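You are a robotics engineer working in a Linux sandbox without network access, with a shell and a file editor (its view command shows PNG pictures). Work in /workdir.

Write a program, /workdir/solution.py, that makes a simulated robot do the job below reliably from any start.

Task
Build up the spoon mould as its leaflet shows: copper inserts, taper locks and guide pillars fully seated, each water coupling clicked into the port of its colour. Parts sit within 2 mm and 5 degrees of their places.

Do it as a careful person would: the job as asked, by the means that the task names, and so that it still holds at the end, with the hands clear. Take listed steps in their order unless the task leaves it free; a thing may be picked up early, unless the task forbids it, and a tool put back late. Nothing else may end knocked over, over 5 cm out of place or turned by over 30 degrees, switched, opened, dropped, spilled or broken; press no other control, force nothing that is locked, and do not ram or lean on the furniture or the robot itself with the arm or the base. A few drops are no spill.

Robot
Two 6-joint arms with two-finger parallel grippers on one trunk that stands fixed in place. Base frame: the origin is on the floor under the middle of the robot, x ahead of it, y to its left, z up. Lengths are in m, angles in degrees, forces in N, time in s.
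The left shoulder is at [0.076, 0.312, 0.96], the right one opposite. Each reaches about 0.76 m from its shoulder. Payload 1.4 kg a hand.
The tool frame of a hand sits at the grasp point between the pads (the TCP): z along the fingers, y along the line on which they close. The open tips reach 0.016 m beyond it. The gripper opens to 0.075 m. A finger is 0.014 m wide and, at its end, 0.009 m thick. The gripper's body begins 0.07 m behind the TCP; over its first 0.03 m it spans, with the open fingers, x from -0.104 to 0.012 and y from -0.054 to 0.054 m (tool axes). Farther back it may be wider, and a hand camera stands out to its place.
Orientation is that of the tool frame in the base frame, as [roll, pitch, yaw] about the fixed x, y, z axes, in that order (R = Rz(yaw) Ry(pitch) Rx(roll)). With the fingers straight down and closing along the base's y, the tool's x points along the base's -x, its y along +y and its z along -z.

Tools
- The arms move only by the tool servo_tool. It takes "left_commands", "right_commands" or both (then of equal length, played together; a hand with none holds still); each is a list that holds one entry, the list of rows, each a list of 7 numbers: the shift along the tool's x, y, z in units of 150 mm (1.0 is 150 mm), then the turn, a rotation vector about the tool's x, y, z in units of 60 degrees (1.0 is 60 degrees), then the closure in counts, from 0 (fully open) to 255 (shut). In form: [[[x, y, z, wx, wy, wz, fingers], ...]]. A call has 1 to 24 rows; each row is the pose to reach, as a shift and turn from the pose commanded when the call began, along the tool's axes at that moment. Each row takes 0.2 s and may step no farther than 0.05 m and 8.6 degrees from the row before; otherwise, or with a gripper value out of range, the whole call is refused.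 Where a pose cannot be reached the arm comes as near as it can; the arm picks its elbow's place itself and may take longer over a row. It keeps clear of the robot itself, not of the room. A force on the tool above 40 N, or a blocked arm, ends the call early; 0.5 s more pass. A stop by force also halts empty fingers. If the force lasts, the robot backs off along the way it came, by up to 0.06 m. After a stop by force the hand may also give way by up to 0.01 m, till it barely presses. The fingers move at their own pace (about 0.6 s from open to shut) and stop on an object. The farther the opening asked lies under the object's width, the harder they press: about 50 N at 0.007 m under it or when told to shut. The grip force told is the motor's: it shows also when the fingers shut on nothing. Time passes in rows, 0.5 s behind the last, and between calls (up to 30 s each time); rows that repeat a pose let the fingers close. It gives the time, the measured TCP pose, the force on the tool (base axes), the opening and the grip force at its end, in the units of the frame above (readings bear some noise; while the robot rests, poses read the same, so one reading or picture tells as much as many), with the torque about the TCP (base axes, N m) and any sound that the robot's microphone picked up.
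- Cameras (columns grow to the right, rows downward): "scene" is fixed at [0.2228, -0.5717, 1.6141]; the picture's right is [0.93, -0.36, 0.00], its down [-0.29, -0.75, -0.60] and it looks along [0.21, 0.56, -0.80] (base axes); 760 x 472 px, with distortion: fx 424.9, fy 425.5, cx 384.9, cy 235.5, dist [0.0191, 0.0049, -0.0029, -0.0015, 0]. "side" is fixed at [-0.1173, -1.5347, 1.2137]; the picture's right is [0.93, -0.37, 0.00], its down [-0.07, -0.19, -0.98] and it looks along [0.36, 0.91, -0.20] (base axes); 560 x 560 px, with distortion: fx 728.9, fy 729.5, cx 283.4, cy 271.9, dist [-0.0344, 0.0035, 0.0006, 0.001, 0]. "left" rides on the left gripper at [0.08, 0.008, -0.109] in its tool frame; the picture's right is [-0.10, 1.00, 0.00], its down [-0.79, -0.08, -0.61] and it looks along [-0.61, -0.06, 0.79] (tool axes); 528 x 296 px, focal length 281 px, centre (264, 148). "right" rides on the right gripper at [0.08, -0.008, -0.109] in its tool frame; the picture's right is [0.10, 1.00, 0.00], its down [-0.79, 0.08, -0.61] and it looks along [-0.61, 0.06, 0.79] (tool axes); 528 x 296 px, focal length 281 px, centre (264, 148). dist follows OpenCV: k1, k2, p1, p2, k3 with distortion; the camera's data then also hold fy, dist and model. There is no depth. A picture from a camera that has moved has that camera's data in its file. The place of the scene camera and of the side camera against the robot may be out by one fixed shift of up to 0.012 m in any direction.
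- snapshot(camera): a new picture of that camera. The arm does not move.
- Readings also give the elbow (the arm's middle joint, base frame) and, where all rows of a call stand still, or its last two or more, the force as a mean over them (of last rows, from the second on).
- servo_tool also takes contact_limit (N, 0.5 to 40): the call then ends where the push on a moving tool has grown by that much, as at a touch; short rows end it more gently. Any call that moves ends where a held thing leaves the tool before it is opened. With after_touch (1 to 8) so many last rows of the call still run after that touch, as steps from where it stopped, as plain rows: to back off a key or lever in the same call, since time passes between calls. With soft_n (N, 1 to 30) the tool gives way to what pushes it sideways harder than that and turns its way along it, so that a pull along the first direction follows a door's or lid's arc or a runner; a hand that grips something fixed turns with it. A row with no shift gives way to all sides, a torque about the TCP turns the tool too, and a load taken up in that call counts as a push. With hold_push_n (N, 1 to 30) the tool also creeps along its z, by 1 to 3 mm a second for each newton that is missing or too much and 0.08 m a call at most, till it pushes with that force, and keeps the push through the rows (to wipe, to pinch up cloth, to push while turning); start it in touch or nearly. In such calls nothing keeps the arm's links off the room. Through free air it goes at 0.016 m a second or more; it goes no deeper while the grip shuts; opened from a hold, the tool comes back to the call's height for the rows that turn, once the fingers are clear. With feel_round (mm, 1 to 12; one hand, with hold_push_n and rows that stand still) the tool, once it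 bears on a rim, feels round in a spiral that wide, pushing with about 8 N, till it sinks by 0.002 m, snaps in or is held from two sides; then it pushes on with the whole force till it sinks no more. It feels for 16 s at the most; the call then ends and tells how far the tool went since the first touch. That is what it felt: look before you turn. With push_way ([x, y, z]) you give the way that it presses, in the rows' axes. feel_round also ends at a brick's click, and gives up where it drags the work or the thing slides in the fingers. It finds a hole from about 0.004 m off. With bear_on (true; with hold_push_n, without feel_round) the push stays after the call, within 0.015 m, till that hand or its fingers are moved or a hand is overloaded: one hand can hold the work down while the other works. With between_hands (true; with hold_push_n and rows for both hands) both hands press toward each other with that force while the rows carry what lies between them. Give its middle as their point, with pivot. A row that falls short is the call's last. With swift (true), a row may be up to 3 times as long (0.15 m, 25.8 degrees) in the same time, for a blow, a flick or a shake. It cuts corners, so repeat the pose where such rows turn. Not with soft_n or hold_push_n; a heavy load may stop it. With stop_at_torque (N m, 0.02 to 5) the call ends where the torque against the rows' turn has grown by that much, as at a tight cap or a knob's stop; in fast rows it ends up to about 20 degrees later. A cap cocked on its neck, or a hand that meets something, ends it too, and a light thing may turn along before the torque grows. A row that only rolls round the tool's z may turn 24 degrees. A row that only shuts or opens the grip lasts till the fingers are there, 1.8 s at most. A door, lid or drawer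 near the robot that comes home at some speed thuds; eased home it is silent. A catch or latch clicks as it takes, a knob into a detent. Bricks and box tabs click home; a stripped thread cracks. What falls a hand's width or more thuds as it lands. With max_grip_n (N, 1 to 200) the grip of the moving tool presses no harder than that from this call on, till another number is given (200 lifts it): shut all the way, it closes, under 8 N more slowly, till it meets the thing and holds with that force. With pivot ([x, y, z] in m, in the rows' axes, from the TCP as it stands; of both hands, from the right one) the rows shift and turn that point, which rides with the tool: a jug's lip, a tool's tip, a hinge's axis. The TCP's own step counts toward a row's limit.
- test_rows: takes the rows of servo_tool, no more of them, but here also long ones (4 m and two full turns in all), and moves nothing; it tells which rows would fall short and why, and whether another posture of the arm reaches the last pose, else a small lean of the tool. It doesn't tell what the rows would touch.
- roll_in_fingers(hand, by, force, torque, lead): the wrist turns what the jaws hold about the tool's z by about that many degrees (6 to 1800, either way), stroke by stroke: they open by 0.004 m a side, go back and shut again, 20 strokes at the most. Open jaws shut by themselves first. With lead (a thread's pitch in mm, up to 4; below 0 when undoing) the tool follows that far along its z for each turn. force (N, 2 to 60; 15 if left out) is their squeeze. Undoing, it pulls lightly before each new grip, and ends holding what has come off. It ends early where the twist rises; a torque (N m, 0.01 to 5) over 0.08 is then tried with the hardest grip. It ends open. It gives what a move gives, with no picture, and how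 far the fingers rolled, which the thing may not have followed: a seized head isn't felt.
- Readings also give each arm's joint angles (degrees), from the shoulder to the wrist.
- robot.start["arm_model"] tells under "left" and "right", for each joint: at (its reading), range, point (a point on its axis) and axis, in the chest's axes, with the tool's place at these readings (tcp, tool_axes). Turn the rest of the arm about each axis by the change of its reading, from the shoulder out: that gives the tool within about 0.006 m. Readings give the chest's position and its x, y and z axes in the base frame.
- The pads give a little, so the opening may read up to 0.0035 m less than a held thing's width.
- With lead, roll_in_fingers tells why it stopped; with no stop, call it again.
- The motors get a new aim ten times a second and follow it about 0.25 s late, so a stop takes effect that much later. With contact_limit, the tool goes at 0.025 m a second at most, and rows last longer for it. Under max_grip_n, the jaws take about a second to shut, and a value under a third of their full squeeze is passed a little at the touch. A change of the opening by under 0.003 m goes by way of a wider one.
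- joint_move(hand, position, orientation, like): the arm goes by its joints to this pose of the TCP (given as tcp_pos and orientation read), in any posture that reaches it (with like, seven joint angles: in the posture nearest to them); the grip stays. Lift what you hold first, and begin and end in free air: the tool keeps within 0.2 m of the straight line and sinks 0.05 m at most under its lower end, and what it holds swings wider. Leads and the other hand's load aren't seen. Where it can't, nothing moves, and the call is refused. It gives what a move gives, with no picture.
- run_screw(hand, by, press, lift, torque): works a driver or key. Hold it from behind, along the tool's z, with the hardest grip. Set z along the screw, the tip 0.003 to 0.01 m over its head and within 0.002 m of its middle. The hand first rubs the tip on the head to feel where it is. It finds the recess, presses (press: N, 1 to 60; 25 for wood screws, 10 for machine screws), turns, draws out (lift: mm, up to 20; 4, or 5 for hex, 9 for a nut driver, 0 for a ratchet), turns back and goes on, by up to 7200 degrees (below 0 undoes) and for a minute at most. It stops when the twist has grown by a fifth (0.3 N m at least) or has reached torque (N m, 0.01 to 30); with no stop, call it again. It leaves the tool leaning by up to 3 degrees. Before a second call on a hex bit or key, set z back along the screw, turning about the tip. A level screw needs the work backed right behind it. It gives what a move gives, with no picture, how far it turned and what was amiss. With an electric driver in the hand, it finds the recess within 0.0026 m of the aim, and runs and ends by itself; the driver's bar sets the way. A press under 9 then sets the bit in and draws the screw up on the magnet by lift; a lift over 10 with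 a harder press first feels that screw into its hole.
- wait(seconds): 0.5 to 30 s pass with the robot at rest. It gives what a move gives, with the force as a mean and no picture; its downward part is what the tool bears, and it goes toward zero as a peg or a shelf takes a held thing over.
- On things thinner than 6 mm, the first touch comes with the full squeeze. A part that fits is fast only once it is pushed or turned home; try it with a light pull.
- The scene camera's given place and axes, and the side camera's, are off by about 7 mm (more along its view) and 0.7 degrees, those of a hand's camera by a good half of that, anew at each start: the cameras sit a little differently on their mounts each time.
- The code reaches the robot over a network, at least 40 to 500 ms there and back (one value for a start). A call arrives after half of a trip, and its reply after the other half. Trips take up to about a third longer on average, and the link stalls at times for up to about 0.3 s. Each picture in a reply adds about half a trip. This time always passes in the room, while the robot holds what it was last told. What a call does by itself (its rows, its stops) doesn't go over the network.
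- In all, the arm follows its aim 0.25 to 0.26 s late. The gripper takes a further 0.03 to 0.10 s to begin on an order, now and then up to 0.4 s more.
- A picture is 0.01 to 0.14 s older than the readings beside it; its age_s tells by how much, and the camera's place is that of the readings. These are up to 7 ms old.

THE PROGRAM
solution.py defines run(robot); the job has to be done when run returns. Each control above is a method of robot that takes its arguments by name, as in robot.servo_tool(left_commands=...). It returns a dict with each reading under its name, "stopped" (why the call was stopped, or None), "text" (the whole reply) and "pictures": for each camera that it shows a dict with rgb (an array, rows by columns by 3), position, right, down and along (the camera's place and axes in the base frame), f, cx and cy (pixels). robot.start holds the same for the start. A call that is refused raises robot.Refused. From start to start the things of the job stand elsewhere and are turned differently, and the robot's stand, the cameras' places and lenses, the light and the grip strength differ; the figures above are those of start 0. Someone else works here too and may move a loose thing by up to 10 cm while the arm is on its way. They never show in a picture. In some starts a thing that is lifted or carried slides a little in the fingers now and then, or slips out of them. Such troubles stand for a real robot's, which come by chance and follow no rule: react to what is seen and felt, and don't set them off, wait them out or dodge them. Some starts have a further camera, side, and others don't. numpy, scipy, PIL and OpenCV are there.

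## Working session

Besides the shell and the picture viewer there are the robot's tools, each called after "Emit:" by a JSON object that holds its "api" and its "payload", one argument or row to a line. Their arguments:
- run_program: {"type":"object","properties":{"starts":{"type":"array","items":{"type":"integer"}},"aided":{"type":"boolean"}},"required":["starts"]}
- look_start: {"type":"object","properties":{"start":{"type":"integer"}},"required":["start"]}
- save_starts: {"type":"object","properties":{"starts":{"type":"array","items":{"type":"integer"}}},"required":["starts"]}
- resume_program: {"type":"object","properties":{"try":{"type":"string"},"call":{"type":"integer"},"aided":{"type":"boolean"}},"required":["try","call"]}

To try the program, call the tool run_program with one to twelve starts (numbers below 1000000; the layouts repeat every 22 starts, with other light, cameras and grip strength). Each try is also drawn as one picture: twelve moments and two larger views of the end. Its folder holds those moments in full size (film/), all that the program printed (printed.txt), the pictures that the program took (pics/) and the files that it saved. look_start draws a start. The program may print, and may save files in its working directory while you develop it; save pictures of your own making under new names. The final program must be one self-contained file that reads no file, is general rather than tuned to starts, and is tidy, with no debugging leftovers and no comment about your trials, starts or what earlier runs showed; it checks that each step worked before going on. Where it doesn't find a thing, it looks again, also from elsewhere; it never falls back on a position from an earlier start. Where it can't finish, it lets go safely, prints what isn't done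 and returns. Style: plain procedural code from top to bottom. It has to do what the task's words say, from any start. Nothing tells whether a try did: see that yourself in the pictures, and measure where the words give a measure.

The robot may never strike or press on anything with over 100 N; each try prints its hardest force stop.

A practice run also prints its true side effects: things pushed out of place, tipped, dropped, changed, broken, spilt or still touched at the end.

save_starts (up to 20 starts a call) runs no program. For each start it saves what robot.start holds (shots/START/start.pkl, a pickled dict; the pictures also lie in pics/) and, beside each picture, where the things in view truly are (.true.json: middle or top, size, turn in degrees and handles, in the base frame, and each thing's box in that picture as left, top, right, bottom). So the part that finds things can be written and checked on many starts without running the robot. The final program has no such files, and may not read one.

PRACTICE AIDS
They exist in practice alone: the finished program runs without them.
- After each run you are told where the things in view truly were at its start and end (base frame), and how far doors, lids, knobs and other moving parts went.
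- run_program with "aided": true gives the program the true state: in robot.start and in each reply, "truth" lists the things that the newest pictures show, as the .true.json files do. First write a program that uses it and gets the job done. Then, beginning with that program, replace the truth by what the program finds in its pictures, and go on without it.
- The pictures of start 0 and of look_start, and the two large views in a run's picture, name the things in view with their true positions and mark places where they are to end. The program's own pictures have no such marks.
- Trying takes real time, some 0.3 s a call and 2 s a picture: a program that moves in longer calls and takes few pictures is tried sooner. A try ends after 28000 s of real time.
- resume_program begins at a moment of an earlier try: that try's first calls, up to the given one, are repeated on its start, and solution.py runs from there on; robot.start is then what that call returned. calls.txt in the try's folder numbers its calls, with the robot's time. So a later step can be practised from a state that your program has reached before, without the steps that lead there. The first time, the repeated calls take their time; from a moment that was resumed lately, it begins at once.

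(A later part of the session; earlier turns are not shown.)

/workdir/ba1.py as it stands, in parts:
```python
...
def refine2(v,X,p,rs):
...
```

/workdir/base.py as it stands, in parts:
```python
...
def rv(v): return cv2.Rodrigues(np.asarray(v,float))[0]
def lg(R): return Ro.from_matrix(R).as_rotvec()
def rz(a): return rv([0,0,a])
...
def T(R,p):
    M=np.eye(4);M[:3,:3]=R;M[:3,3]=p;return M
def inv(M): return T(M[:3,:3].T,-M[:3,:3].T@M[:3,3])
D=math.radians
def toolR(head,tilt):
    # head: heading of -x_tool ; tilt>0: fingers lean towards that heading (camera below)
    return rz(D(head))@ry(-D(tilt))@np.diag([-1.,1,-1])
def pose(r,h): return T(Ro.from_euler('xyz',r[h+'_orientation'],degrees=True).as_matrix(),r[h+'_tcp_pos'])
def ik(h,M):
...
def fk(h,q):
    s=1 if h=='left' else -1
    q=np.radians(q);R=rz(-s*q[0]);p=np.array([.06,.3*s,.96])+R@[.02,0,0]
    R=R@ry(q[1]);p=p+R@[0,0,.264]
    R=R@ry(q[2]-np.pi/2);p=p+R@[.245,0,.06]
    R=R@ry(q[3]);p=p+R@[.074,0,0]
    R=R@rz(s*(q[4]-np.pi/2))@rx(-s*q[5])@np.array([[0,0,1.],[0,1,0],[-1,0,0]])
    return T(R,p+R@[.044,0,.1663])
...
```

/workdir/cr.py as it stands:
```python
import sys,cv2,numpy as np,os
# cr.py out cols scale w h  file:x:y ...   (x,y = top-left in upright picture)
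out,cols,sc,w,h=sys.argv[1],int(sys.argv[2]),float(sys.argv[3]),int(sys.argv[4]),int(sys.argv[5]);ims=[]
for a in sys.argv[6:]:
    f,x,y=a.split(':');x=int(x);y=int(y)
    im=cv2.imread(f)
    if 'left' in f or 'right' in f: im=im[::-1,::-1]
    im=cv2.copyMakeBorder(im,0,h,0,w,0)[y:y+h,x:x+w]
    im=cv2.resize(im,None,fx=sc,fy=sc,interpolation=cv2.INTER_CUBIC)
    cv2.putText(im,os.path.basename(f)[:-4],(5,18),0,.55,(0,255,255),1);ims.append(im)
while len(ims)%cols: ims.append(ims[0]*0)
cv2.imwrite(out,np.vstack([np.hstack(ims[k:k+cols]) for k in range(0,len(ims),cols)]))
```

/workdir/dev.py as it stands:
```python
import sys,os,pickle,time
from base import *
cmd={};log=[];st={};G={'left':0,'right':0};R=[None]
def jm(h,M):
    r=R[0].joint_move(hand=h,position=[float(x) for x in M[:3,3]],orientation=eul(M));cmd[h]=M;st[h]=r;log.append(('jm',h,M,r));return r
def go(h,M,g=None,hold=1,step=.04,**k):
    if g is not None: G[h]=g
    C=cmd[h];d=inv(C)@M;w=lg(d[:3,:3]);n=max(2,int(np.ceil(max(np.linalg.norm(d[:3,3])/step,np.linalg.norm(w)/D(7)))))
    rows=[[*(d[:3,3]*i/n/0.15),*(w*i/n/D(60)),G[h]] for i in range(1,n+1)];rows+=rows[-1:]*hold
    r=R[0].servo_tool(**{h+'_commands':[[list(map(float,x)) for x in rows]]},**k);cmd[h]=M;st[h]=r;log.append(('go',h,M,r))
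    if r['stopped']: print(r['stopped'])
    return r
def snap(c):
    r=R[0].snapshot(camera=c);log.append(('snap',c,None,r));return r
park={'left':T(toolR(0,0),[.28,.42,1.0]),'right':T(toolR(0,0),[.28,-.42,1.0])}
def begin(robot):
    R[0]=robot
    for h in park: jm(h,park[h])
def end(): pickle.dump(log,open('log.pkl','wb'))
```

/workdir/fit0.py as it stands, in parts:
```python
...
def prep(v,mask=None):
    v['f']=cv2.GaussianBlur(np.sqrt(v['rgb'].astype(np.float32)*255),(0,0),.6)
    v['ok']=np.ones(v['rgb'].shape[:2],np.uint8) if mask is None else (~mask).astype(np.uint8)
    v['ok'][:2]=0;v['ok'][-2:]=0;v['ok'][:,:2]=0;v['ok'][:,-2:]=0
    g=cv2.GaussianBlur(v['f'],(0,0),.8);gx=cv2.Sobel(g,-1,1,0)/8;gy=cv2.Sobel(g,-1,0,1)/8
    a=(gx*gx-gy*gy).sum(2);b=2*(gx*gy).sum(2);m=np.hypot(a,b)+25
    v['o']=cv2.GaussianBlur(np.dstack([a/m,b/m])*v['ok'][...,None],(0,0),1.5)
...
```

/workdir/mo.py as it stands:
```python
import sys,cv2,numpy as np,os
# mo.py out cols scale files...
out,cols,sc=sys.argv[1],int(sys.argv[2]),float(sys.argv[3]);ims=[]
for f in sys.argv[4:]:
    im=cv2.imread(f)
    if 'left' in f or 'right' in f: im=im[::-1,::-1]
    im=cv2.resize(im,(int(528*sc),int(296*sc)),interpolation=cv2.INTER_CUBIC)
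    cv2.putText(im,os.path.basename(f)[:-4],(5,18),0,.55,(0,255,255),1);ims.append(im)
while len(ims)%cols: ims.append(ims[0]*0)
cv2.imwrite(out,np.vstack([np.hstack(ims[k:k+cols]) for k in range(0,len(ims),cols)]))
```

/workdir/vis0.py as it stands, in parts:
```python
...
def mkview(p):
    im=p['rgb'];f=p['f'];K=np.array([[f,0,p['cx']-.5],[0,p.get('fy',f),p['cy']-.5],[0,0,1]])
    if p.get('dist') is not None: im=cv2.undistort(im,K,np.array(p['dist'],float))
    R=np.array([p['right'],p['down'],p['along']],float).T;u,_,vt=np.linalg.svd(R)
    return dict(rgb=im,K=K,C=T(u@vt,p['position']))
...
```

View /workdir/v/a.png

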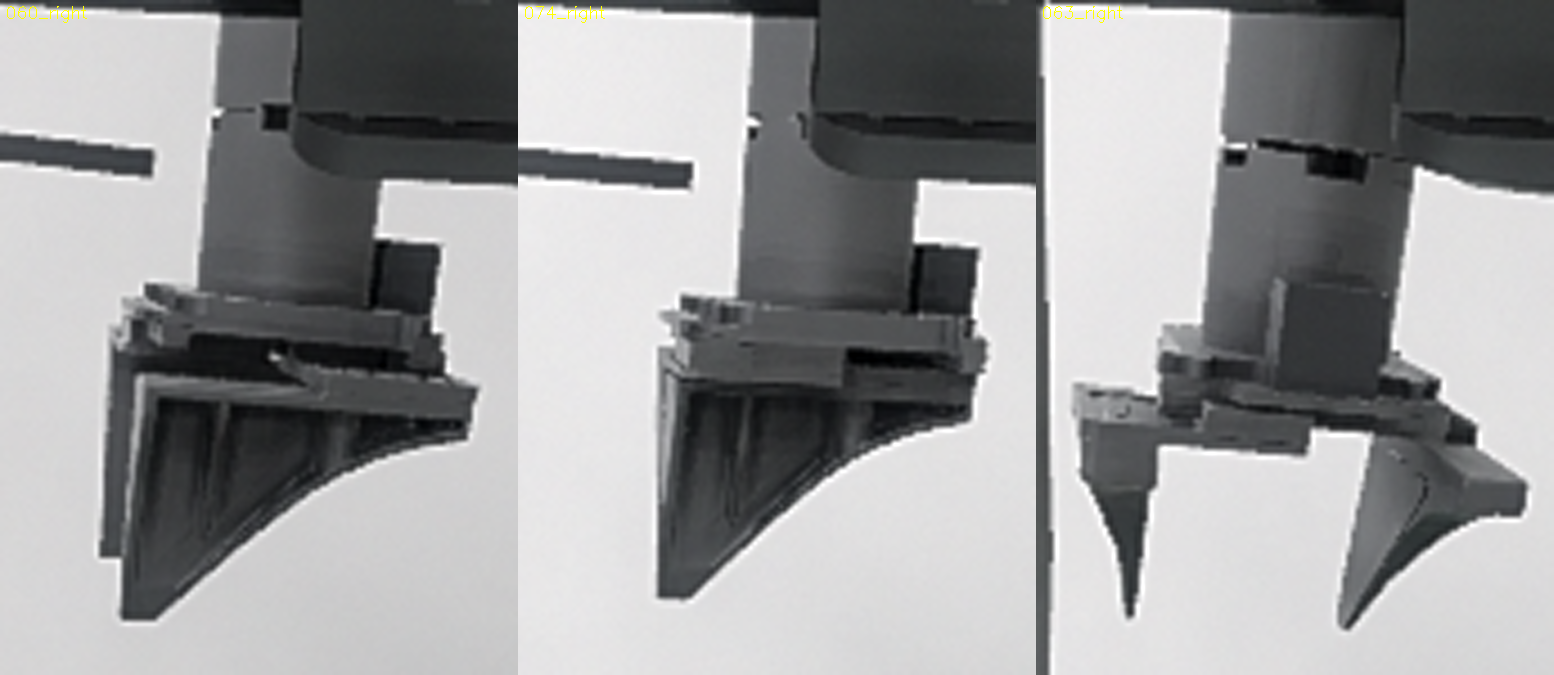

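View /workdir/v/b.png

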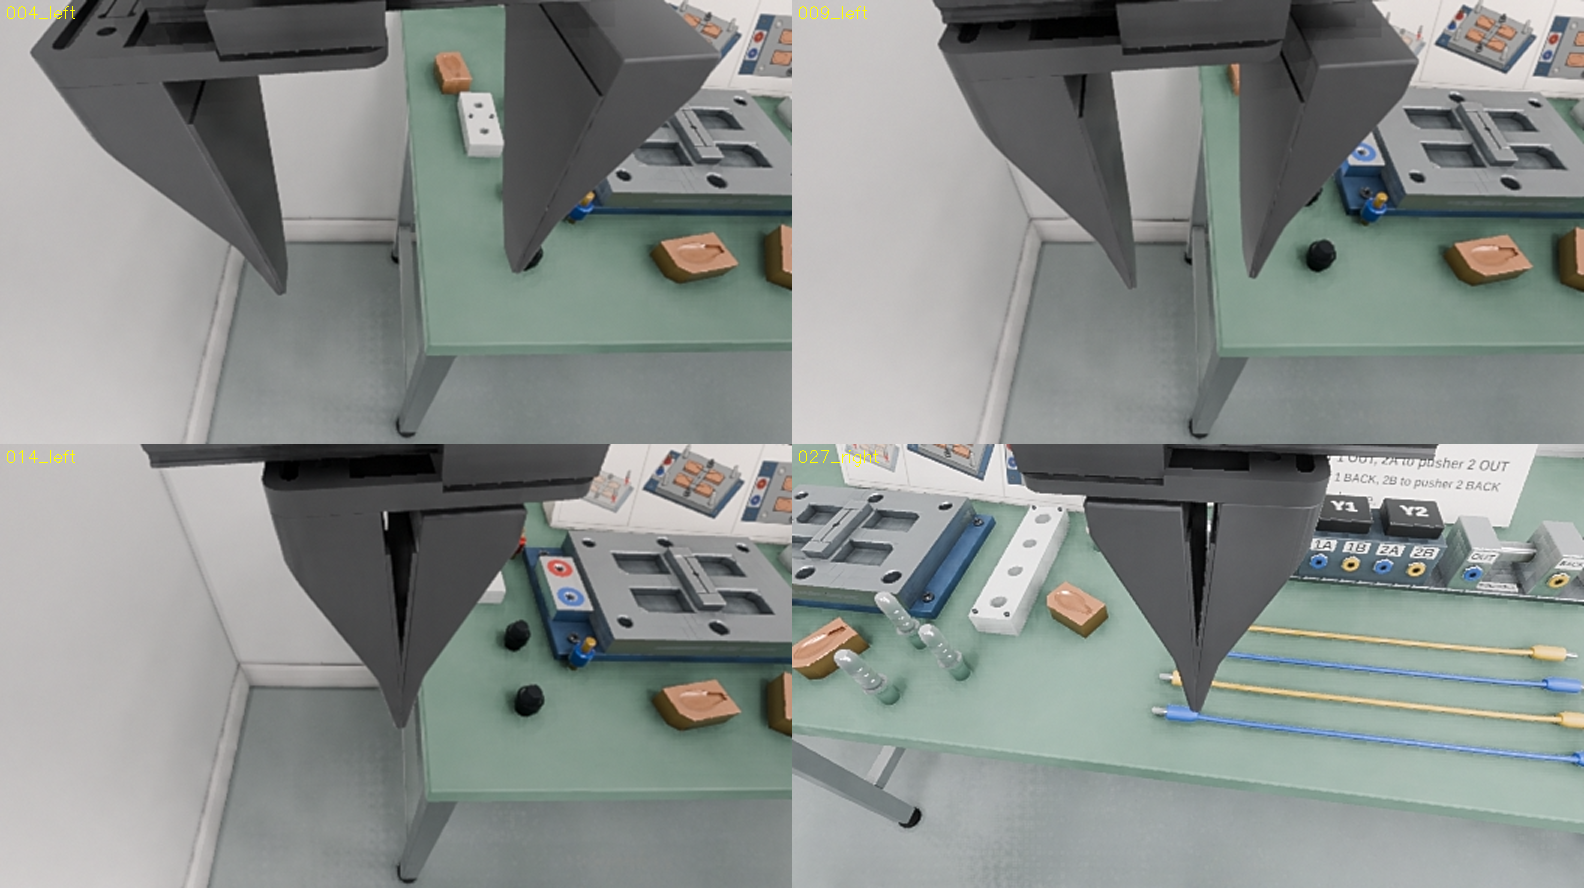

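```bash
cd /workdir
cat > kerr.py <<'E'
from ba1 import *
PAR=dict(pu=90,pv=122,hu=66,hv=102,hr=7.9,hR=9.9,lu=72,lr=9.9,ku0=11.8,ku1=50.2,kv0=15.8,kv1=78.2,ru=48.2,rv=12.9,rz=10.9,ou=24,ov=147.8,oz=-5.9,oR=15.1,mu=44.4,mv0=127.6,mv1=168,ck=1.5,ch=1.3,pz=-26.2,bv0=-146,bv1=171)
if __name__=='__main__':
    p,mp,d2=pickle.load(open('data2.pkl','rb'));data=pickle.load(open('data1.pkl','rb'));k=0
    for i,v in enumerate(data):
        prep(v,v['ok']==0)
        if i%28<17: X=d2[k]['X'].copy();X[:3,3]/=1.02;k+=1
        else: X=inv(v['C']@inv(data[i-1]['C'])@inv(data[i-1]['X']))
        v['X'],v['q']=refine2(v,X,PAR,(8,6,4,3,2,2))
    print(np.round([v['q'] for v in data],2))
    pickle.dump([{k:v[k] for k in v if k not in 'fo'} for v in data],open('data3.pkl','wb'))
E
python3 kerr.py; cat > kerr2.py <<'E'
from vis0 import *
data=pickle.load(open('data3.pkl','rb'));Ms=pickle.load(open('moulds.pkl','rb'))
np.set_printoptions(precision=2)
for n in(1,10):
  for h in('left','right'):
    vs=[v for v in data if v['n']==n and v['h']==h]
    mounts=np.array([inv(v['tool'])@v['C'] for v in vs]);mt=mounts.mean(0)
    if n==1: print(np.round(mt,4).tolist(),mounts.std(0).max())
    q=np.array([ik(h,v['tool'])[0] for v in vs]);e=np.array([ik(h,v['cmd'])[0] for v in vs])-q
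    def res(x):
        M=T(rz(x[2]),[Ms[n][0,3]+x[0],Ms[n][1,3]+x[1],.78]);mo=mt@T(rv(x[3:6]),x[6:9])
        dq=np.array([ik(h,M@inv(v['X'])@inv(mo))[0] if ik(h,M@inv(v['X'])@inv(mo)) else qq for v,qq in zip(vs,q)])-q
        return dq
    def r2(x):
        M=T(rz(x[2]),[Ms[n][0,3]+x[0],Ms[n][1,3]+x[1],.78]);mo=mt@T(rv(x[3:6]),x[6:9]);dq=x[15:].reshape(-1,6);r=[]
        for v,qq,d in zip(vs,q,dq):
            E=v['X']@inv(M)@fk(h,qq+x[9:15]+d)@mo;w=lg(E[:3,:3]);r+=list((E[:3,3]+np.cross(w,[0,0,.18]))/.0004)+list(w/D(.12))
        return np.r_[r,x[:2]/.01,x[2]/.01,x[3:6]/D(.4),x[6:9]/.003,x[9:15]/2,(dq/[.2,.15,.15,.3,.5,.5]).ravel()]
    s=least_squares(r2,np.zeros(15+6*len(vs)),x_scale=np.r_[[.01]*9,[1]*(6+6*len(vs))]);x=s.x
    print(n,h,'mould',x[:3]*1000,'mount',np.degrees(x[3:6]),x[6:9]*1000,'off',x[9:15],'sd',x[15:].reshape(-1,6).std(0),'rms',np.sqrt(np.mean(s.fun[:6*len(vs)]**2)))
    if n==10 and h=='left':
        for a,b,c in zip(q,e,x[15:].reshape(-1,6)): print(a.round(0),b.round(1),c)
E
python3 kerr2.py
```

```text
[0.98 0.88 0.93 0.92 0.97 0.98 0.98 0.98 0.97 0.96 0.9  0.94 0.92 0.96 0.87 0.98 0.96 0.39 0.4  0.26 0.24 0.2  0.32 0.16 0.16 0.2  0.16 0.27 0.94 0.92 0.84 0.95 0.89
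 0.92 0.9  0.94 0.9  0.93 0.92 0.96 0.92 0.88 0.88 0.95 0.96 0.43 0.5  0.38 0.34 0.23 0.25 0.26 0.18 0.2  0.14 0.2  0.9  0.91 0.95 0.96 0.89 0.86 0.89 0.91 0.94 0.9
 0.91 0.95 0.95 0.89 0.94 0.92 0.92 0.19 0.35 0.25 0.25 0.25 0.22 0.14 0.14 0.17 0.13 0.19 0.96 0.89 0.95 0.88 0.94 0.91 0.91 0.94 0.91 0.92 0.88 0.92 0.95 0.89 0.95
 0.94 0.92 0.37 0.31 0.45 0.36 0.23 0.27 0.25 0.17 0.35 0.24 0.38]
[[-0.097, -0.787, -0.6093, 0.0805], [0.9953, -0.0768, -0.0591, 0.0064], [-0.0003, -0.6122, 0.7907, -0.1088], [0.0, 0.0, 0.0, 1.0]] 0.003390514079569958
1 left mould [  26.55  143.16 -104.73] mount [ 1.88 -3.54 -0.25] [-29.2  -49.35  26.21] off [-19.91  15.35 -41.85  29.78  -1.69 -21.97] sd [3.19 1.49 0.65 3.83 3.01 3.36] rms 14.527427045808423
[[0.0968, -0.7866, -0.6098, 0.0789], [0.9953, 0.0767, 0.059, -0.0069], [0.0003, -0.6126, 0.7904, -0.1095], [0.0, 0.0, 0.0, 1.0]] 0.0028065367946081923
1 right mould [-74.51   6.06 -29.31] mount [ 0.18  0.02 -0.59] [ 16.   -75.72  60.21] off [  3.06  -5.33 -11.92  21.34   1.6    2.47] sd [2.16 2.39 0.85 4.3  0.71 2.14] rms 9.227670442978063
10 left mould [-33.27   3.2    3.27] mount [ 0.5  -0.93  0.17] [-21.17 -64.41  51.58] off [-1.94 -6.73 -6.54 14.83  1.01  2.32] sd [2.15 1.98 0.72 3.38 1.17 3.01] rms 8.408474736070783
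[22. 26. 78. 67. 90.  1.] [ 0.2  1.3 -1.3 -0.7  0.9  1.1] [-1.38 -0.27 -1.03 -0.39  0.69 -0.64]
[ 17.  23.  99.  33.  80. -21.] [-0.2 -1.8  1.  -1.5 -1.  -0.6] [-1.79 -2.66  0.45  3.97 -0.27 -1.4 ]
[ 17.  37.  79.  63.  78. -88.] [ 0.   1.5 -1.3  1.1  0.9 -1. ] [ 2.2  -0.49 -0.03  0.27 -0.38  2.86]
[25. 41. 70. 53. 88. -5.] [ 0.3  1.6 -1.3 -1.   0.8  0.7] [-0.66 -0.82  0.29  1.34  0.4   0.1 ]
[ 30.  55.  41.  82.  89. -31.] [ 0.4  1.8 -1.3  1.   0.9 -0.9] [ 1.61  0.93 -0.45 -3.15  0.39  2.42]
[30. 43. 73. 50. 89. -7.] [-0.2 -2.1  0.6 -1.  -0.5  0.9] [ 0.33 -0.69  0.68  1.14  0.69  0.68]
[ 14.  36.  79.  60.  68. -71.] [-0.3 -1.9 -1.   0.9 -1.  -0.9] [-0.18 -0.23 -0.17  0.59  0.45  0.36]
[ 11.  36.  82.  55.  66. -75.] [-0.4  0.8  0.7 -0.8 -1.1 -1. ] [-0.54 -0.78 -0.03  1.77  0.41 -0.2 ]
[ 15.  43.  68.  58.  82. -37.] [ 0.4  1.4 -0.8  0.9  0.9  0.8] [-0.36 -0.13 -0.16 -0.02  0.25  0.44]
[ 25.  40.  78.  48.  83. -20.] [ 0.1 -2.3  1.  -1.1  1.   0.7] [-0.21 -0.67  0.56  1.1   0.45  0.33]
[26. 41. 74. 53. 96. 27.] [ 0.5 -1.3 -1.4  1.1  1.2  1. ] [-0.89 -1.36  1.07  2.12  0.8  -0.14]
[21. 51. 55. 51. 91.  1.] [-0.4  1.8 -1.7 -0.4 -1.2 -0.8] [-0.36 -1.08  0.71  2.39  0.31  0.17]
[21. 46. 60. 66. 91. -2.] [ 0.1 -1.9  1.2  0.7 -0.9 -0.9] [-0.71  0.23  0.01 -0.66  0.95  0.13]
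[ 11.  57.  43.  75.  62. -81.] [-0.3  1.3 -0.4  0.4 -0.9 -0.8] [-0.64  0.31  0.    0.06  0.42 -0.18]
[ 16.  54.  54.  77.  91. -19.] [ 0.5  1.4 -1.5  1.3  1.   0.9] [-0.14  1.24 -0.35 -3.35  0.8   0.59]
[19. 40. 77. 52. 91. -2.] [ 0.4 -2.2  1.2 -2.9 -0.7  1.8] [-1.05 -0.7   0.54  0.21  0.72 -0.07]
[22. 40. 78. 50. 91. -1.] [ 0.4 -2.1  0.7 -1.  -0.6  0.4] [-0.75 -0.9   0.7   1.2   0.86 -0.08]
[18. 40. 78. 49. 91. -1.] [-0.4 -1.9  0.3 -0.5 -0.6  0.4] [ 2.33  0.56 -1.12  1.13  0.69  5.1 ]
[19. 40. 78. 49. 91. -1.] [ 0.4  0.7  0.2 -0.4 -0.6  0.4] [ 1.48 -0.09  0.07  0.23  0.03  1.99]
[19. 39. 78. 49. 91. -1.] [ 0.3 -2.5  0.3 -0.5 -0.6  0.4] [ 0.61  1.44 -0.77 -1.08 -1.36  1.28]
[19. 39. 81. 49. 90. -1.] [ 0.2 -0.7  0.  -0.2 -0.6  0.3] [ 1.32 -3.   -0.53  6.28 -0.3   2.13]
[19. 39. 78. 49. 90. -1.] [ 0.2 -0.7 -1.3 -0.1 -0.5  0.4] [ 0.53  1.39 -0.82 -0.92 -1.49  1.24]
[19. 39. 78. 54. 90. -1.] [ 0.2 -0.7  0.1  1.5 -0.5  0.4] [-2.47 -5.1   1.07  7.62 -3.42 -7.9 ]
[19. 38. 78. 45. 90. -1.] [ 0.1 -0.6 -0.  -1.  -0.6  0.3] [-0.6   5.55  0.18 -9.66 -1.13 -3.89]
[19. 38. 78. 48. 96. -1.] [ 0.2 -0.6  0.1  1.   1.2  0.4] [-6.09  4.08  0.94 -7.23 -1.05 -9.2 ]
[19. 38. 79. 48. 87. -1.] [ 0.1 -0.5 -0.2  1.  -1.2  0.3] [ 2.16  0.54  0.1  -1.69 -1.18 -0.17]
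[19. 38. 79. 48. 89.  5.] [ 0.2 -0.5 -0.2  1.   1.   1.1] [ 7.26  2.52 -2.19 -3.65 -1.72  5.77]
[19. 38. 79. 48. 89. -4.] [ 0.2 -0.4 -0.3  1.   0.9 -0.7] [-1.03  0.15  0.21  0.7   3.06 -1.58]
10 right mould [-63.1  -28.04 -11.71] mount [ 3.   -3.06 -2.48] [  6.98 -35.86   1.25] off [  1.7  -14.52  14.29   2.34  -3.8    3.7 ] sd [3.08 2.09 1.31 4.28 3.25 3.71] rms 11.65814336029726
```

```bash
cd /workdir; sed -i "s/else: X=inv(v\['C'\]@inv(data\[i-1\]\['C'\])@inv(data\[i-1\]\['X'\]))/else: X=inv(v['C'])@data[i-1]['C']@data[i-1]['X']/" kerr.py; python3 kerr.py | tr -d '\n' | cut -c1-300; echo; python3 - <<'E'
import sys;sys.path.insert(0,'/workdir')
from vis0 import *
for h in('left','right'):
    m=[]
    for i in range(22):
        s=pickle.load(open(f'shots/{i}/start.pkl','rb'));m.append(inv(pose(s,h))@mkview(s['pictures'][h])['C'])
    print(np.mean(m,0).round(5).tolist(),np.std(m,0).max())
E
sed -i "s/mounts=np.array.*/mt=np.mean([inv(pose(s,h))@mkview(s['pictures'][h])['C'] for s in [pickle.load(open(f'shots\/{i}\/start.pkl','rb')) for i in range(9)]],0);[v.update(tool=v['C']@inv(mt)) for v in vs]/; /if n==1: print/d" kerr2.py; python3 kerr2.py
```

```text
[0.98 0.88 0.93 0.92 0.97 0.98 0.98 0.98 0.97 0.96 0.9  0.94 0.92 0.96 0.87 0.98 0.96 0.96 0.96 0.96 0.97 0.98 0.95 0.96 0.94 0.98 0.97 0.95 0.94 0.92 0.84 0.95 0.89 0.92 0.9  0.94 0.9  0.93 0.92 0.96 0.92 0.88 0.88 0.95 0.96 0.95 0.95 0.95 0.97 0.95 0.97 0.94 0.92 0.94 0.92 0.94 0.9  0.91 0.95 0.96

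[[-0.09771, -0.78708, -0.60906, 0.08028], [0.99521, -0.07728, -0.05979, 0.00772], [-1e-05, -0.61198, 0.79087, -0.10887], [0.0, 0.0, 0.0, 1.0]] 0.0010413343201117115
[[0.0969, -0.78711, -0.60915, 0.08004], [0.99529, 0.07644, 0.05955, -0.00763], [-0.00031, -0.61206, 0.79081, -0.10979], [0.0, 0.0, 0.0, 1.0]] 0.001050779169151649
1 left mould [-18.63   4.32   3.01] mount [0.24 0.25 0.03] [ 2.3   0.44 -3.3 ] off [-0.42  0.7  -0.51  2.64  0.79  1.05] sd [0.12 0.07 0.04 0.12 0.12 0.12] rms 0.17831378277367382
1 right mould [-20.69   1.84  -6.65] mount [ 0.1  -0.05 -0.18] [ 0.4   4.38 -1.45] off [-0.24  0.98 -0.81  3.96  1.24 -2.25] sd [0.15 0.09 0.06 0.15 0.12 0.08] rms 0.23737014318550168
10 left mould [  7.22 -15.66   6.22] mount [ 0.01 -0.23 -0.34] [-0.65  3.88 10.02] off [ 0.02 -0.28  0.86  0.93  1.89  4.24] sd [0.12 0.08 0.05 0.15 0.12 0.09] rms 0.2694888504632744
[22. 25. 79. 67. 90.  1.] [ 0.3  1.5 -1.4 -0.7  0.9  1.1] [-0.07 -0.02 -0.05  0.01 -0.22 -0.1 ]
[ 17.  23. 100.  33.  80. -21.] [-0.2 -1.5  0.7 -1.4 -1.  -0.5] [ 0.17  0.08  0.03 -0.09  0.02  0.01]
[ 17.  37.  79.  63.  78. -89.] [ 0.1  1.8 -1.8  1.2  0.9 -0.9] [-0.1  -0.14 -0.08 -0.1  -0.15  0.07]
[25. 40. 70. 53. 88. -5.] [ 0.3  2.  -1.8 -0.8  0.8  0.7] [-0.06 -0.08 -0.07  0.32 -0.07  0.06]
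[ 30.  55.  42.  81.  89. -31.] [ 0.4  2.3 -2.2  1.5  0.9 -0.8] [-0.04 -0.1  -0.04  0.05 -0.01  0.32]
[30. 43. 74. 50. 89. -7.] [-0.1 -1.8  0.2 -0.7 -0.5  0.9] [ 0.23  0.08  0.06  0.08  0.12 -0.04]
[ 14.  36.  79.  60.  68. -71.] [-0.2 -1.6 -1.4  1.1 -0.9 -0.8] [ 0.11  0.04  0.03 -0.1   0.08  0.03]
[ 11.  36.  82.  55.  66. -75.] [-0.3  1.1  0.3 -0.6 -1.  -0.9] [ 0.08 -0.14 -0.11  0.21  0.06 -0.04]
[ 15.  43.  68.  58.  82. -37.] [ 0.4  1.7 -1.2  1.1  0.9  0.8] [-0.16 -0.11 -0.09  0.19 -0.19 -0.05]
[ 25.  40.  78.  48.  83. -20.] [ 0.2 -2.   0.7 -1.   1.   0.7] [ 0.15  0.09  0.08 -0.02  0.02  0.11]
[26. 40. 75. 53. 96. 27.] [ 0.6 -1.  -1.9  1.3  1.2  1. ] [-0.05  0.08  0.03 -0.07 -0.07 -0.01]
[21. 51. 55. 51. 91.  1.] [-0.3  2.1 -2.2 -0.1 -1.2 -0.8] [ 0.25 -0.1  -0.01  0.31  0.1   0.11]
[21. 46. 60. 66. 90. -2.] [ 0.2 -1.6  0.7  0.9 -0.9 -0.8] [-0.09  0.03 -0.    0.08  0.14  0.14]
[ 10.  56.  44.  75.  62. -81.] [-0.2  1.7 -1.2  0.8 -0.9 -0.6] [ 0.09 -0.09 -0.01  0.19  0.01 -0.08]
[ 16.  53.  54.  76.  91. -19.] [ 0.6  1.8 -2.1  1.6  0.9  0.9] [-0.15 -0.04 -0.06 -0.3  -0.29 -0.02]
[19. 40. 78. 50. 90. -2.] [ 0.5 -2.   0.8 -1.8 -0.6  1.4] [-0.12  0.09  0.11 -0.08  0.09 -0.14]
[22. 40. 78. 49. 91. -1.] [ 0.4 -1.8  0.2 -0.7 -0.6  0.5] [-0.05  0.06  0.08 -0.07  0.19  0.11]
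[18. 40. 79. 49. 90. -1.] [-0.4 -1.7 -0.1 -0.3 -0.6  0.5] [ 0.23  0.07  0.06 -0.14  0.04 -0.04]
[19. 40. 79. 49. 90. -1.] [ 0.4  1.  -0.3 -0.1 -0.6  0.5] [-0.11 -0.05  0.   -0.11  0.09 -0.06]
[19. 38. 79. 49. 90. -1.] [ 0.4 -2.2 -0.2 -0.2 -0.6  0.5] [-0.1   0.12  0.03 -0.06  0.05 -0.06]
[19. 38. 81. 49. 90. -1.] [ 0.3 -0.6 -0.2 -0.2 -0.5  0.4] [-0.11  0.05  0.06 -0.21  0.03 -0.07]
[19. 38. 78. 49. 90. -1.] [ 0.3 -0.5 -1.5 -0.1 -0.5  0.4] [-0.08  0.01  0.    0.04  0.03 -0.07]
[19. 38. 79. 54. 90. -1.] [ 0.3 -0.4 -0.3  1.7 -0.5  0.5] [-0.07  0.07  0.   -0.25  0.03 -0.03]
[19. 38. 79. 45. 90. -1.] [ 0.2 -0.3 -0.4 -0.8 -0.5  0.4] [-0.04 -0.   -0.02  0.13  0.08  0.  ]
[19. 38. 79. 47. 96. -1.] [ 0.2 -0.4 -0.3  1.2  1.2  0.4] [-0.01  0.02 -0.01 -0.01 -0.17  0.02]
[19. 38. 79. 48. 87. -1.] [ 0.2 -0.2 -0.5  1.1 -1.2  0.4] [-0.03 -0.    0.    0.01  0.24  0.02]
[19. 38. 79. 48. 89.  5.] [ 0.2 -0.2 -0.6  1.1  1.   1.1] [ 0.08 -0.01 -0.02 -0.01 -0.05 -0.  ]
[19. 38. 79. 48. 89. -4.] [ 0.2 -0.2 -0.6  1.1  0.9 -0.6] [ 0.04  0.01 -0.02  0.   -0.11  0.1 ]
10 right mould [  3.38 -14.42   7.23] mount [ 0.26 -0.08  0.02] [ 0.77 -0.79 -3.79] off [0.88 0.29 0.33 1.93 1.44 2.22] sd [0.14 0.08 0.05 0.08 0.14 0.07] rms 0.21118552301635543
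```

```bash
cd /workdir; python3 - <<'E'
import sys;sys.path.insert(0,'/workdir')
from vis0 import *
np.set_printoptions(precision=2)
data=pickle.load(open('data3.pkl','rb'))
mt=np.mean([inv(pose(s,'left'))@mkview(s['pictures']['left'])['C'] for s in [pickle.load(open(f'shots/{i}/start.pkl','rb')) for i in range(22)]],0)
for v in data[56:84:2]:
    E=inv(v['tool'])@v['C']@inv(mt);print(E[:3,3]*1000,np.degrees(lg(E[:3,:3])), (ik('left',v['C']@inv(mt))[0]-ik('left',v['tool'])[0]))
for i in range(8,13):
    s=pickle.load(open(f'shots/{i}/start.pkl','rb'));E=inv(pose(s,'left'))@mkview(s['pictures']['left'])['C']@inv(mt);print(i,E[:3,3]*1000,np.degrees(lg(E[:3,:3])))
log=pickle.load(open('runs/005_start10/log.pkl','rb'));print(log[4][3]['text'],log[4][3].keys())
E
```

```text
[ 0.6   0.27 -0.55] [-0.   -0.06 -0.09] [-0.04 -0.23  0.23 -0.07 -0.    0.05]
[ 0.55 -1.16 -0.23] [ 0.03 -0.01  0.04] [-0.08 -0.26  0.4  -0.1  -0.02 -0.12]
[ 1.03 -0.31 -0.09] [-0.03 -0.01  0.12] [-0.02 -0.54  0.99 -0.47  0.02 -0.13]
[ 0.69 -1.   -0.57] [-0.01 -0.02  0.03] [-0.07 -0.31  0.43 -0.11 -0.02 -0.1 ]
[ 1.16 -0.2  -0.57] [-0.02  0.01 -0.05] [-0.07 -0.3   0.46 -0.15  0.   -0.03]
[ 0.81  0.97 -0.66] [ 0.05 -0.02 -0.11] [-0.08 -0.39  0.56 -0.22 -0.05  0.03]
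[ 1.08  0.47 -0.12] [ 0.06  0.02 -0.01] [-0.08 -0.3   0.53 -0.21 -0.07 -0.07]
[ 1.26  0.51 -0.08] [-0.05 -0.02 -0.05] [-0.1  -0.4   0.69 -0.34  0.05 -0.05]
[ 0.94  0.3  -0.21] [ 0.   -0.07  0.04] [-0.04 -0.29  0.5  -0.27 -0.01 -0.07]
[ 1.03  0.35 -0.31] [ 0.07 -0.07  0.01] [-0.07 -0.32  0.53 -0.28 -0.08 -0.08]
[ 0.65  0.59 -0.11] [0.02 0.   0.02] [-0.08 -0.14  0.24 -0.1  -0.03 -0.1 ]
[ 1.16  0.57 -0.19] [ 0.03 -0.02 -0.02] [-0.09 -0.3   0.49 -0.22 -0.04 -0.07]
[ 0.94  0.32 -0.39] [ 0.04 -0.06 -0.03] [-0.05 -0.31  0.48 -0.24 -0.05 -0.03]
[ 0.84  0.68 -0.47] [-0.02 -0.04 -0.07] [-0.08 -0.28  0.41 -0.17  0.   -0.01]
8 [-0.9  -0.88 -0.41] [ 0.02 -0.1  -0.03]
9 [-1.81 -0.27 -0.04] [ 0.04 -0.03  0.11]
10 [0.63 0.95 0.01] [ 0.01 -0.04  0.02]
11 [ 1.28 -0.39  0.26] [-0.04 -0.06 -0.01]
12 [-0.43  0.95 -0.14] [-0.07 -0.01  0.03]
taken dict_keys(['stopped', 'text', 'taken', 'pictures'])
```

```bash
cd /workdir; cat >> dev.py <<'E'
def qnow(h): return ik(h,pose(st[h],h))[0]
def qrows(h,qs,g=None,**k):
    if g is not None: G[h]=g
    rows=[]
    for q in qs:
        d=inv(cmd[h])@fk(h,q);rows.append([*map(float,d[:3,3]/.15),*map(float,lg(d[:3,:3])/D(60)),G[h]])
    r=R[0].servo_tool(**{h+'_commands':[rows]},**k);cmd[h]=fk(h,qs[-1]);st[h]=r;log.append(('q',h,np.array(qs),r))
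    if r['stopped']: print(r['stopped'])
    return r
E
cat > solution.py <<'E'
import sys
sys.path.insert(0,'/workdir')
from dev import *
np.set_printoptions(precision=2,suppress=True,linewidth=200)
def run(robot):
    begin(robot);h='left'
    for M in (T(toolR(-20,35),[.58,.1,.9]),T(toolR(0,5),[.42,.2,.87])):
        go(h,M);q=qnow(h);qrows(h,[q,q])
        for j,As in((0,(.5,.7,.9,1.2,1.6)),(1,(2,2.5,3,3.4,3.8,4.2,4.6)),(2,(1.2,1.6,2,2.4,2.8,3.3)),(3,(1.2,1.6,2,2.4,2.8,3.3)),(4,(1.2,1.6,2,2.6,3.3))):
            out=[]
            for A in As:
                for s in(1,-1):
                    q=qnow(h);p=q.copy();p[j]+=s*A
                    qrows(h,[q,p,q]);d=qnow(h)-q;out.append(d[j]);
            print('pulse',j,As,np.array(out[::2]),np.array(out[1::2]),d)
        q0=ik(h,M)[0];rng=np.random.default_rng(0)
        for n in(8,14):
          for i in range(4):
            q=q0+rng.uniform(-1,1,6);qrows(h,[q]);F=np.array([.45,2.2,-1.4,-1.4,1.2,1.0])
            qrows(h,[q+F*a*(-1)**k for k,a in enumerate(np.linspace(2,.9,n))]+[q],swift=True)
            print('dither',n,q-qnow(h),(pose(st[h],h)[:3,3]-fk(h,q)[:3,3])*1000)
        for i in range(2):
            q=q0+rng.uniform(-1,1,6);S=np.array([1,1,-1,-1,1,1]);ff=S*np.array([.35,1.6,1.1,1,1.1,1]);ex=S*np.array([.6,1.8,1.2,1.5,1,1])
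            for k in range(4):
                qrows(h,[(q+ff+q-ff-ex)/2,q-ff-ex,q-ff-ex,q+ff-ex*.8,q+ff-ex*.4,q+ff,q+ff]);e=q-qnow(h);ff+=e
                print('ilc',k,e,(pose(st[h],h)[:3,3]-fk(h,q)[:3,3])*1000)
    go(h,park[h]);end()
E
```

```text
(no output)
```

Emit:
{"api": "run_program", "payload": {
  "starts": [22]
}}

```text
start 22: the program crashed; ended at 91 s after 63 calls; force stops 0; side effects: none; picture: runs/007_start22/film.png
truly, at the start (base frame, m): cavity insert middle [0.721, 0.311, 0.752], turned 8.0 degrees; cavity insert middle [0.422, 0.098, 0.752], turned 101.0 degrees; cavity insert middle [0.421, -0.011, 0.752], turned 151.0 degrees; cavity insert middle [0.51, -0.257, 0.752], turned 62.0 degrees; guide pillar middle [0.379, -0.101, 0.778], turned -5.0 degrees; guide pillar middle [0.416, -0.16, 0.778], turned -19.0 degrees; guide pillar middle [0.45, -0.098, 0.778], turned -113.0 degrees; thick guide pillar middle [0.633, -0.253, 0.778], turned 47.0 degrees; taper lock middle [0.506, 0.264, 0.757], turned 145.0 degrees; taper lock middle [0.424, 0.268, 0.757], turned 79.0 degrees; blue water coupling middle [0.476, 0.203, 0.763], turned -105.0 degrees; red water coupling middle [0.657, 0.236, 0.763], turned -169.0 degrees; blue hose plug middle [0.396, -0.388, 0.747], turned 180.0 degrees; yellow hose plug middle [0.436, -0.388, 0.747], turned 180.0 degrees; blue hose plug middle [0.476, -0.388, 0.747], turned 180.0 degrees; yellow hose plug middle [0.516, -0.388, 0.747], turned 180.0 degrees
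truly, at the end (base frame, m): cavity insert middle [0.721, 0.311, 0.752], turned 8.0 degrees; cavity insert middle [0.422, 0.098, 0.752], turned 101.0 degrees; cavity insert middle [0.421, -0.011, 0.752], turned 151.0 degrees; cavity insert middle [0.51, -0.257, 0.752], turned 62.0 degrees; guide pillar middle [0.379, -0.101, 0.778], turned -5.0 degrees; guide pillar middle [0.416, -0.16, 0.778], turned -19.0 degrees; guide pillar middle [0.45, -0.098, 0.778], turned -113.0 degrees; thick guide pillar middle [0.633, -0.253, 0.778], turned 47.0 degrees; taper lock middle [0.506, 0.264, 0.757], turned 145.0 degrees; taper lock middle [0.424, 0.268, 0.757], turned 79.0 degrees; blue water coupling middle [0.476, 0.203, 0.763], turned -105.0 degrees; red water coupling middle [0.657, 0.236, 0.763], turned -169.0 degrees; blue hose plug middle [0.396, -0.388, 0.747], turned 180.0 degrees; mould leaflet middle [0.807, -0.048, 0.873], turned -94.0 degrees; yellow hose plug middle [0.436, -0.388, 0.747], turned 180.0 degrees; blue hose plug middle [0.476, -0.388, 0.747], turned 180.0 degrees
pulse 0 (0.5, 0.7, 0.9, 1.2, 1.6) [0.   0.01 0.08 0.1  0.21] [-0.06 -0.02  0.03 -0.04 -0.29] [-0.29  0.08 -0.16  0.08  0.    0.01]
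pulse 1 (2, 2.5, 3, 3.4, 3.8, 4.2, 4.6) [-0.05 -0.01  0.23  0.2   0.17  0.78  1.45] [ 0.03 -0.12 -0.01 -0.12  0.01  0.03 -0.25] [ 0.11 -0.25  0.09 -0.14  0.    0.  ]
pulse 2 (1.2, 1.6, 2, 2.4, 2.8, 3.3) [0.06 0.44 0.16 0.63 0.94 1.47] [-0.02 -0.06 -0.06 -0.16 -0.23 -1.25] [ 0.07  0.13 -1.25  0.12 -0.01 -0.03]
pulse 3 (1.2, 1.6, 2, 2.4, 2.8, 3.3) [ 0.02 -0.01  0.07  0.18  0.22  0.76] [ 0.01  0.04 -0.38 -0.24 -0.32 -0.58] [ 0.03 -0.01  0.09 -0.58  0.02  0.03]
pulse 4 (1.2, 1.6, 2, 2.6, 3.3) [0.12 0.1  0.11 0.23 0.72] [-0.1  -0.08 -0.11 -0.34 -0.55] [-0.1   0.   -0.02  0.02 -0.55 -0.08]
Traceback (most recent call last):
  File "solution.py", line 19, in run
    q=q0+rng.uniform(-1,1,6);qrows(h,[q]);F=np.array([.45,2.2,-1.4,-1.4,1.2,1.0])
                             ~~~~~^^^^^^^
  File "/workdir/dev.py", line 26, in qrows
    r=R[0].servo_tool(**{h+'_commands':[rows]},**k);cmd[h]=fk(h,qs[-1]);st[h]=r;log.append(('q',h,np.array(qs),r))
Refused: row 1 steps farther than a row can; nothing moved
```

```bash
cd /workdir; python3 - <<'E'
import cv2,glob,numpy as np
f=sorted(glob.glob('runs/007_start22/film/*.png'));print(f)
cv2.imwrite('v/a.png',np.hstack([cv2.imread(x)[30:330,280:700] for x in (f[0],f[3],f[-1])]))
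E
sed -i 's/q=q0+rng.uniform(-1,1,6);qrows(h,\[q\])/q=q0+rng.uniform(-1,1,6);go(h,fk(h,q))/; s/for j,As in((0.*/for j,As in():/; s/qrows(h,\[(q+ff+q-ff-ex)\/2,\(.*\)\]);e=/qrows(h,[(q+ff+q-ff-ex)\/2,\1],swift=True);e=/' solution.py
```

```text
['runs/007_start22/film/00_0s.png', 'runs/007_start22/film/01_6s.png', 'runs/007_start22/film/02_17s.png', 'runs/007_start22/film/03_23s.png', 'runs/007_start22/film/04_35s.png', 'runs/007_start22/film/05_40s.png', 'runs/007_start22/film/06_52s.png', 'runs/007_start22/film/07_58s.png', 'runs/007_start22/film/08_69s.png', 'runs/007_start22/film/09_75s.png', 'runs/007_start22/film/10_86s.png', 'runs/007_start22/film/11_91s.png']
```

View /workdir/v/a.png

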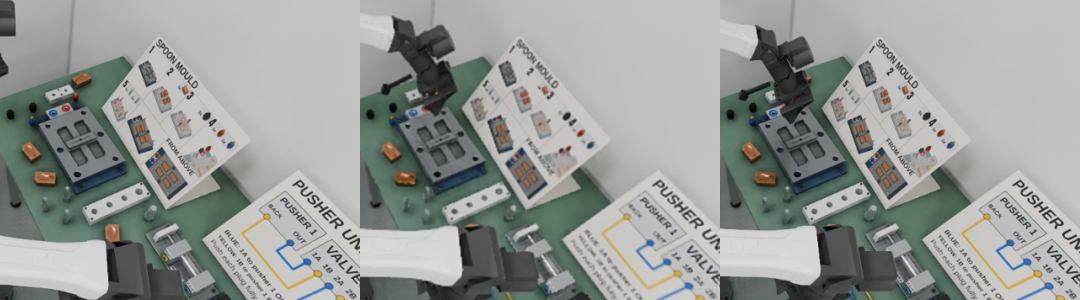

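Emit:
{"api": "run_program", "payload": {
  "starts": [44]
}}

```text
start 44: the program ran to its end; ended at 115 s after 55 calls; force stops 0; side effects: none; picture: runs/008_start44/film.png
truly, at the start (base frame, m): cavity insert middle [0.721, 0.311, 0.752], turned 8.0 degrees; cavity insert middle [0.422, 0.098, 0.752], turned 101.0 degrees; cavity insert middle [0.421, -0.011, 0.752], turned 151.0 degrees; cavity insert middle [0.51, -0.257, 0.752], turned 62.0 degrees; guide pillar middle [0.379, -0.101, 0.778], turned -5.0 degrees; guide pillar middle [0.416, -0.16, 0.778], turned -19.0 degrees; guide pillar middle [0.45, -0.098, 0.778], turned -113.0 degrees; thick guide pillar middle [0.633, -0.253, 0.778], turned 47.0 degrees; taper lock middle [0.506, 0.264, 0.757], turned 145.0 degrees; taper lock middle [0.424, 0.268, 0.757], turned 79.0 degrees; blue water coupling middle [0.476, 0.203, 0.763], turned -105.0 degrees; red water coupling middle [0.657, 0.236, 0.763], turned -169.0 degrees; blue hose plug middle [0.396, -0.388, 0.747], turned 180.0 degrees; yellow hose plug middle [0.436, -0.388, 0.747], turned 180.0 degrees; blue hose plug middle [0.476, -0.388, 0.747], turned 180.0 degrees; yellow hose plug middle [0.516, -0.388, 0.747], turned 180.0 degrees
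truly, at the end (base frame, m): cavity insert middle [0.721, 0.311, 0.752], turned 8.0 degrees; cavity insert middle [0.422, 0.098, 0.752], turned 101.0 degrees; cavity insert middle [0.421, -0.011, 0.752], turned 151.0 degrees; cavity insert middle [0.51, -0.257, 0.752], turned 62.0 degrees; guide pillar middle [0.379, -0.101, 0.778], turned -5.0 degrees; guide pillar middle [0.416, -0.16, 0.778], turned -19.0 degrees; guide pillar middle [0.45, -0.098, 0.778], turned -113.0 degrees; thick guide pillar middle [0.633, -0.253, 0.778], turned 47.0 degrees; taper lock middle [0.506, 0.264, 0.757], turned 145.0 degrees; taper lock middle [0.424, 0.268, 0.757], turned 79.0 degrees; blue water coupling middle [0.476, 0.203, 0.763], turned -105.0 degrees; red water coupling middle [0.657, 0.236, 0.763], turned -169.0 degrees; blue hose plug middle [0.396, -0.388, 0.747], turned 180.0 degrees; yellow hose plug middle [0.436, -0.388, 0.747], turned 180.0 degrees; blue hose plug middle [0.476, -0.388, 0.747], turned 180.0 degrees; yellow hose plug middle [0.516, -0.388, 0.747], turned 180.0 degrees
dither 8 [ 0.14 -0.03 -0.08  0.26  0.45  0.03] [ 0.63 -0.17 -0.29]
dither 8 [ 0.03 -0.6  -0.44  0.76  0.26 -0.25] [ 0.01 -0.75 -7.01]
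dither 8 [ 0.06 -0.83 -0.9   0.29 -0.    0.03] [ -3.15   1.91 -12.81]
dither 8 [-0.13 -0.44 -0.49  0.46 -0.3  -0.12] [-0.87 -0.25 -6.32]
dither 14 [ 0.1  -0.43  0.06  0.58 -0.25 -0.25] [ 2.43  0.63 -2.66]
dither 14 [ 0.1  -0.48 -0.57  0.34 -0.21 -0.04] [-0.96  2.01 -7.4 ]
dither 14 [-0.1  -0.55 -0.8   0.01 -0.19 -0.19] [-4.25  1.09 -9.92]
dither 14 [-0.01 -0.9  -0.32  0.56 -0.46 -0.1 ] [ 0.24  1.12 -9.39]
ilc 0 [ 0.06  0.12  0.11 -0.11  0.03 -0.07] [0.36 0.4  1.6 ]
ilc 1 [ 0.05 -0.01 -0.39 -0.08  0.27  0.  ] [-2.04  0.4  -2.6 ]
ilc 2 [-0.02 -0.03  0.11 -0.16 -0.22 -0.14] [-0.04  0.4   0.1 ]
ilc 3 [-0.01  0.07 -0.01 -0.15 -0.21 -0.13] [-0.34  0.6   0.4 ]
ilc 0 [-0.03  0.2  -0.3  -0.21  0.03 -0.08] [-1.93  0.22 -0.3 ]
ilc 1 [-0.01 -0.11  0.36 -0.24 -0.11 -0.15] [ 0.47 -0.08  0.7 ]
ilc 2 [ 0.03  0.16 -0.55  0.29 -0.05 -0.2 ] [-0.93  0.62 -1.4 ]
ilc 3 [0.02 0.1  0.18 0.02 0.17 0.12] [ 0.77 -0.58  2.1 ]
dither 8 [-0.16 -0.8  -0.39  0.21  0.3   0.13] [-2.92 -1.11 -6.62]
dither 8 [-0.12 -0.49 -0.26  0.49  0.08 -0.26] [-0.45 -1.14 -4.18]
dither 8 [ 0.11 -0.61 -0.24 -0.03  0.05  0.08] [-2.18  1.24 -4.69]
dither 8 [-0.22 -0.71  0.    0.16 -0.24 -0.09] [-0.6  -0.67 -4.57]
dither 14 [ 0.06 -0.7  -0.11  0.44 -0.14 -0.01] [ 0.26  0.7  -4.87]
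dither 14 [ 0.05 -0.77 -0.1   0.17 -0.29 -0.12] [-0.67  1.26 -5.24]
dither 14 [-0.04 -0.53 -0.11 -0.13 -0.12 -0.  ] [-1.98  0.62 -3.53]
dither 14 [ 0.07 -0.52 -0.14  0.31 -0.41  0.02] [ 0.2   1.7  -3.91]
ilc 0 [ 0.21 -0.54  0.39 -0.48  0.23 -0.07] [-0.61  0.77 -1.65]
ilc 1 [-0.07  0.05  0.05  0.07 -0.2  -0.34] [ 0.69 -0.33  0.45]
ilc 2 [-0.15  0.21 -0.14  0.07  0.06  0.18] [-0.41 -0.93  0.75]
ilc 3 [ 0.06 -0.14 -0.16  0.03  0.05  0.09] [-0.91  0.57 -1.45]
ilc 0 [ 0.21 -0.19 -0.11 -0.12  0.28 -0.37] [-1.21  0.55 -1.49]
ilc 1 [-0.02 -0.28  0.69 -0.02 -0.18  0.12] [ 3.29 -0.35  0.91]
ilc 2 [-0.23  0.15 -0.35 -0.11 -0.12 -0.  ] [-2.41 -0.55 -0.39]
ilc 3 [ 0.03  0.21 -0.13 -0.09  0.31 -0.04] [-0.91 -0.55  0.91]
```

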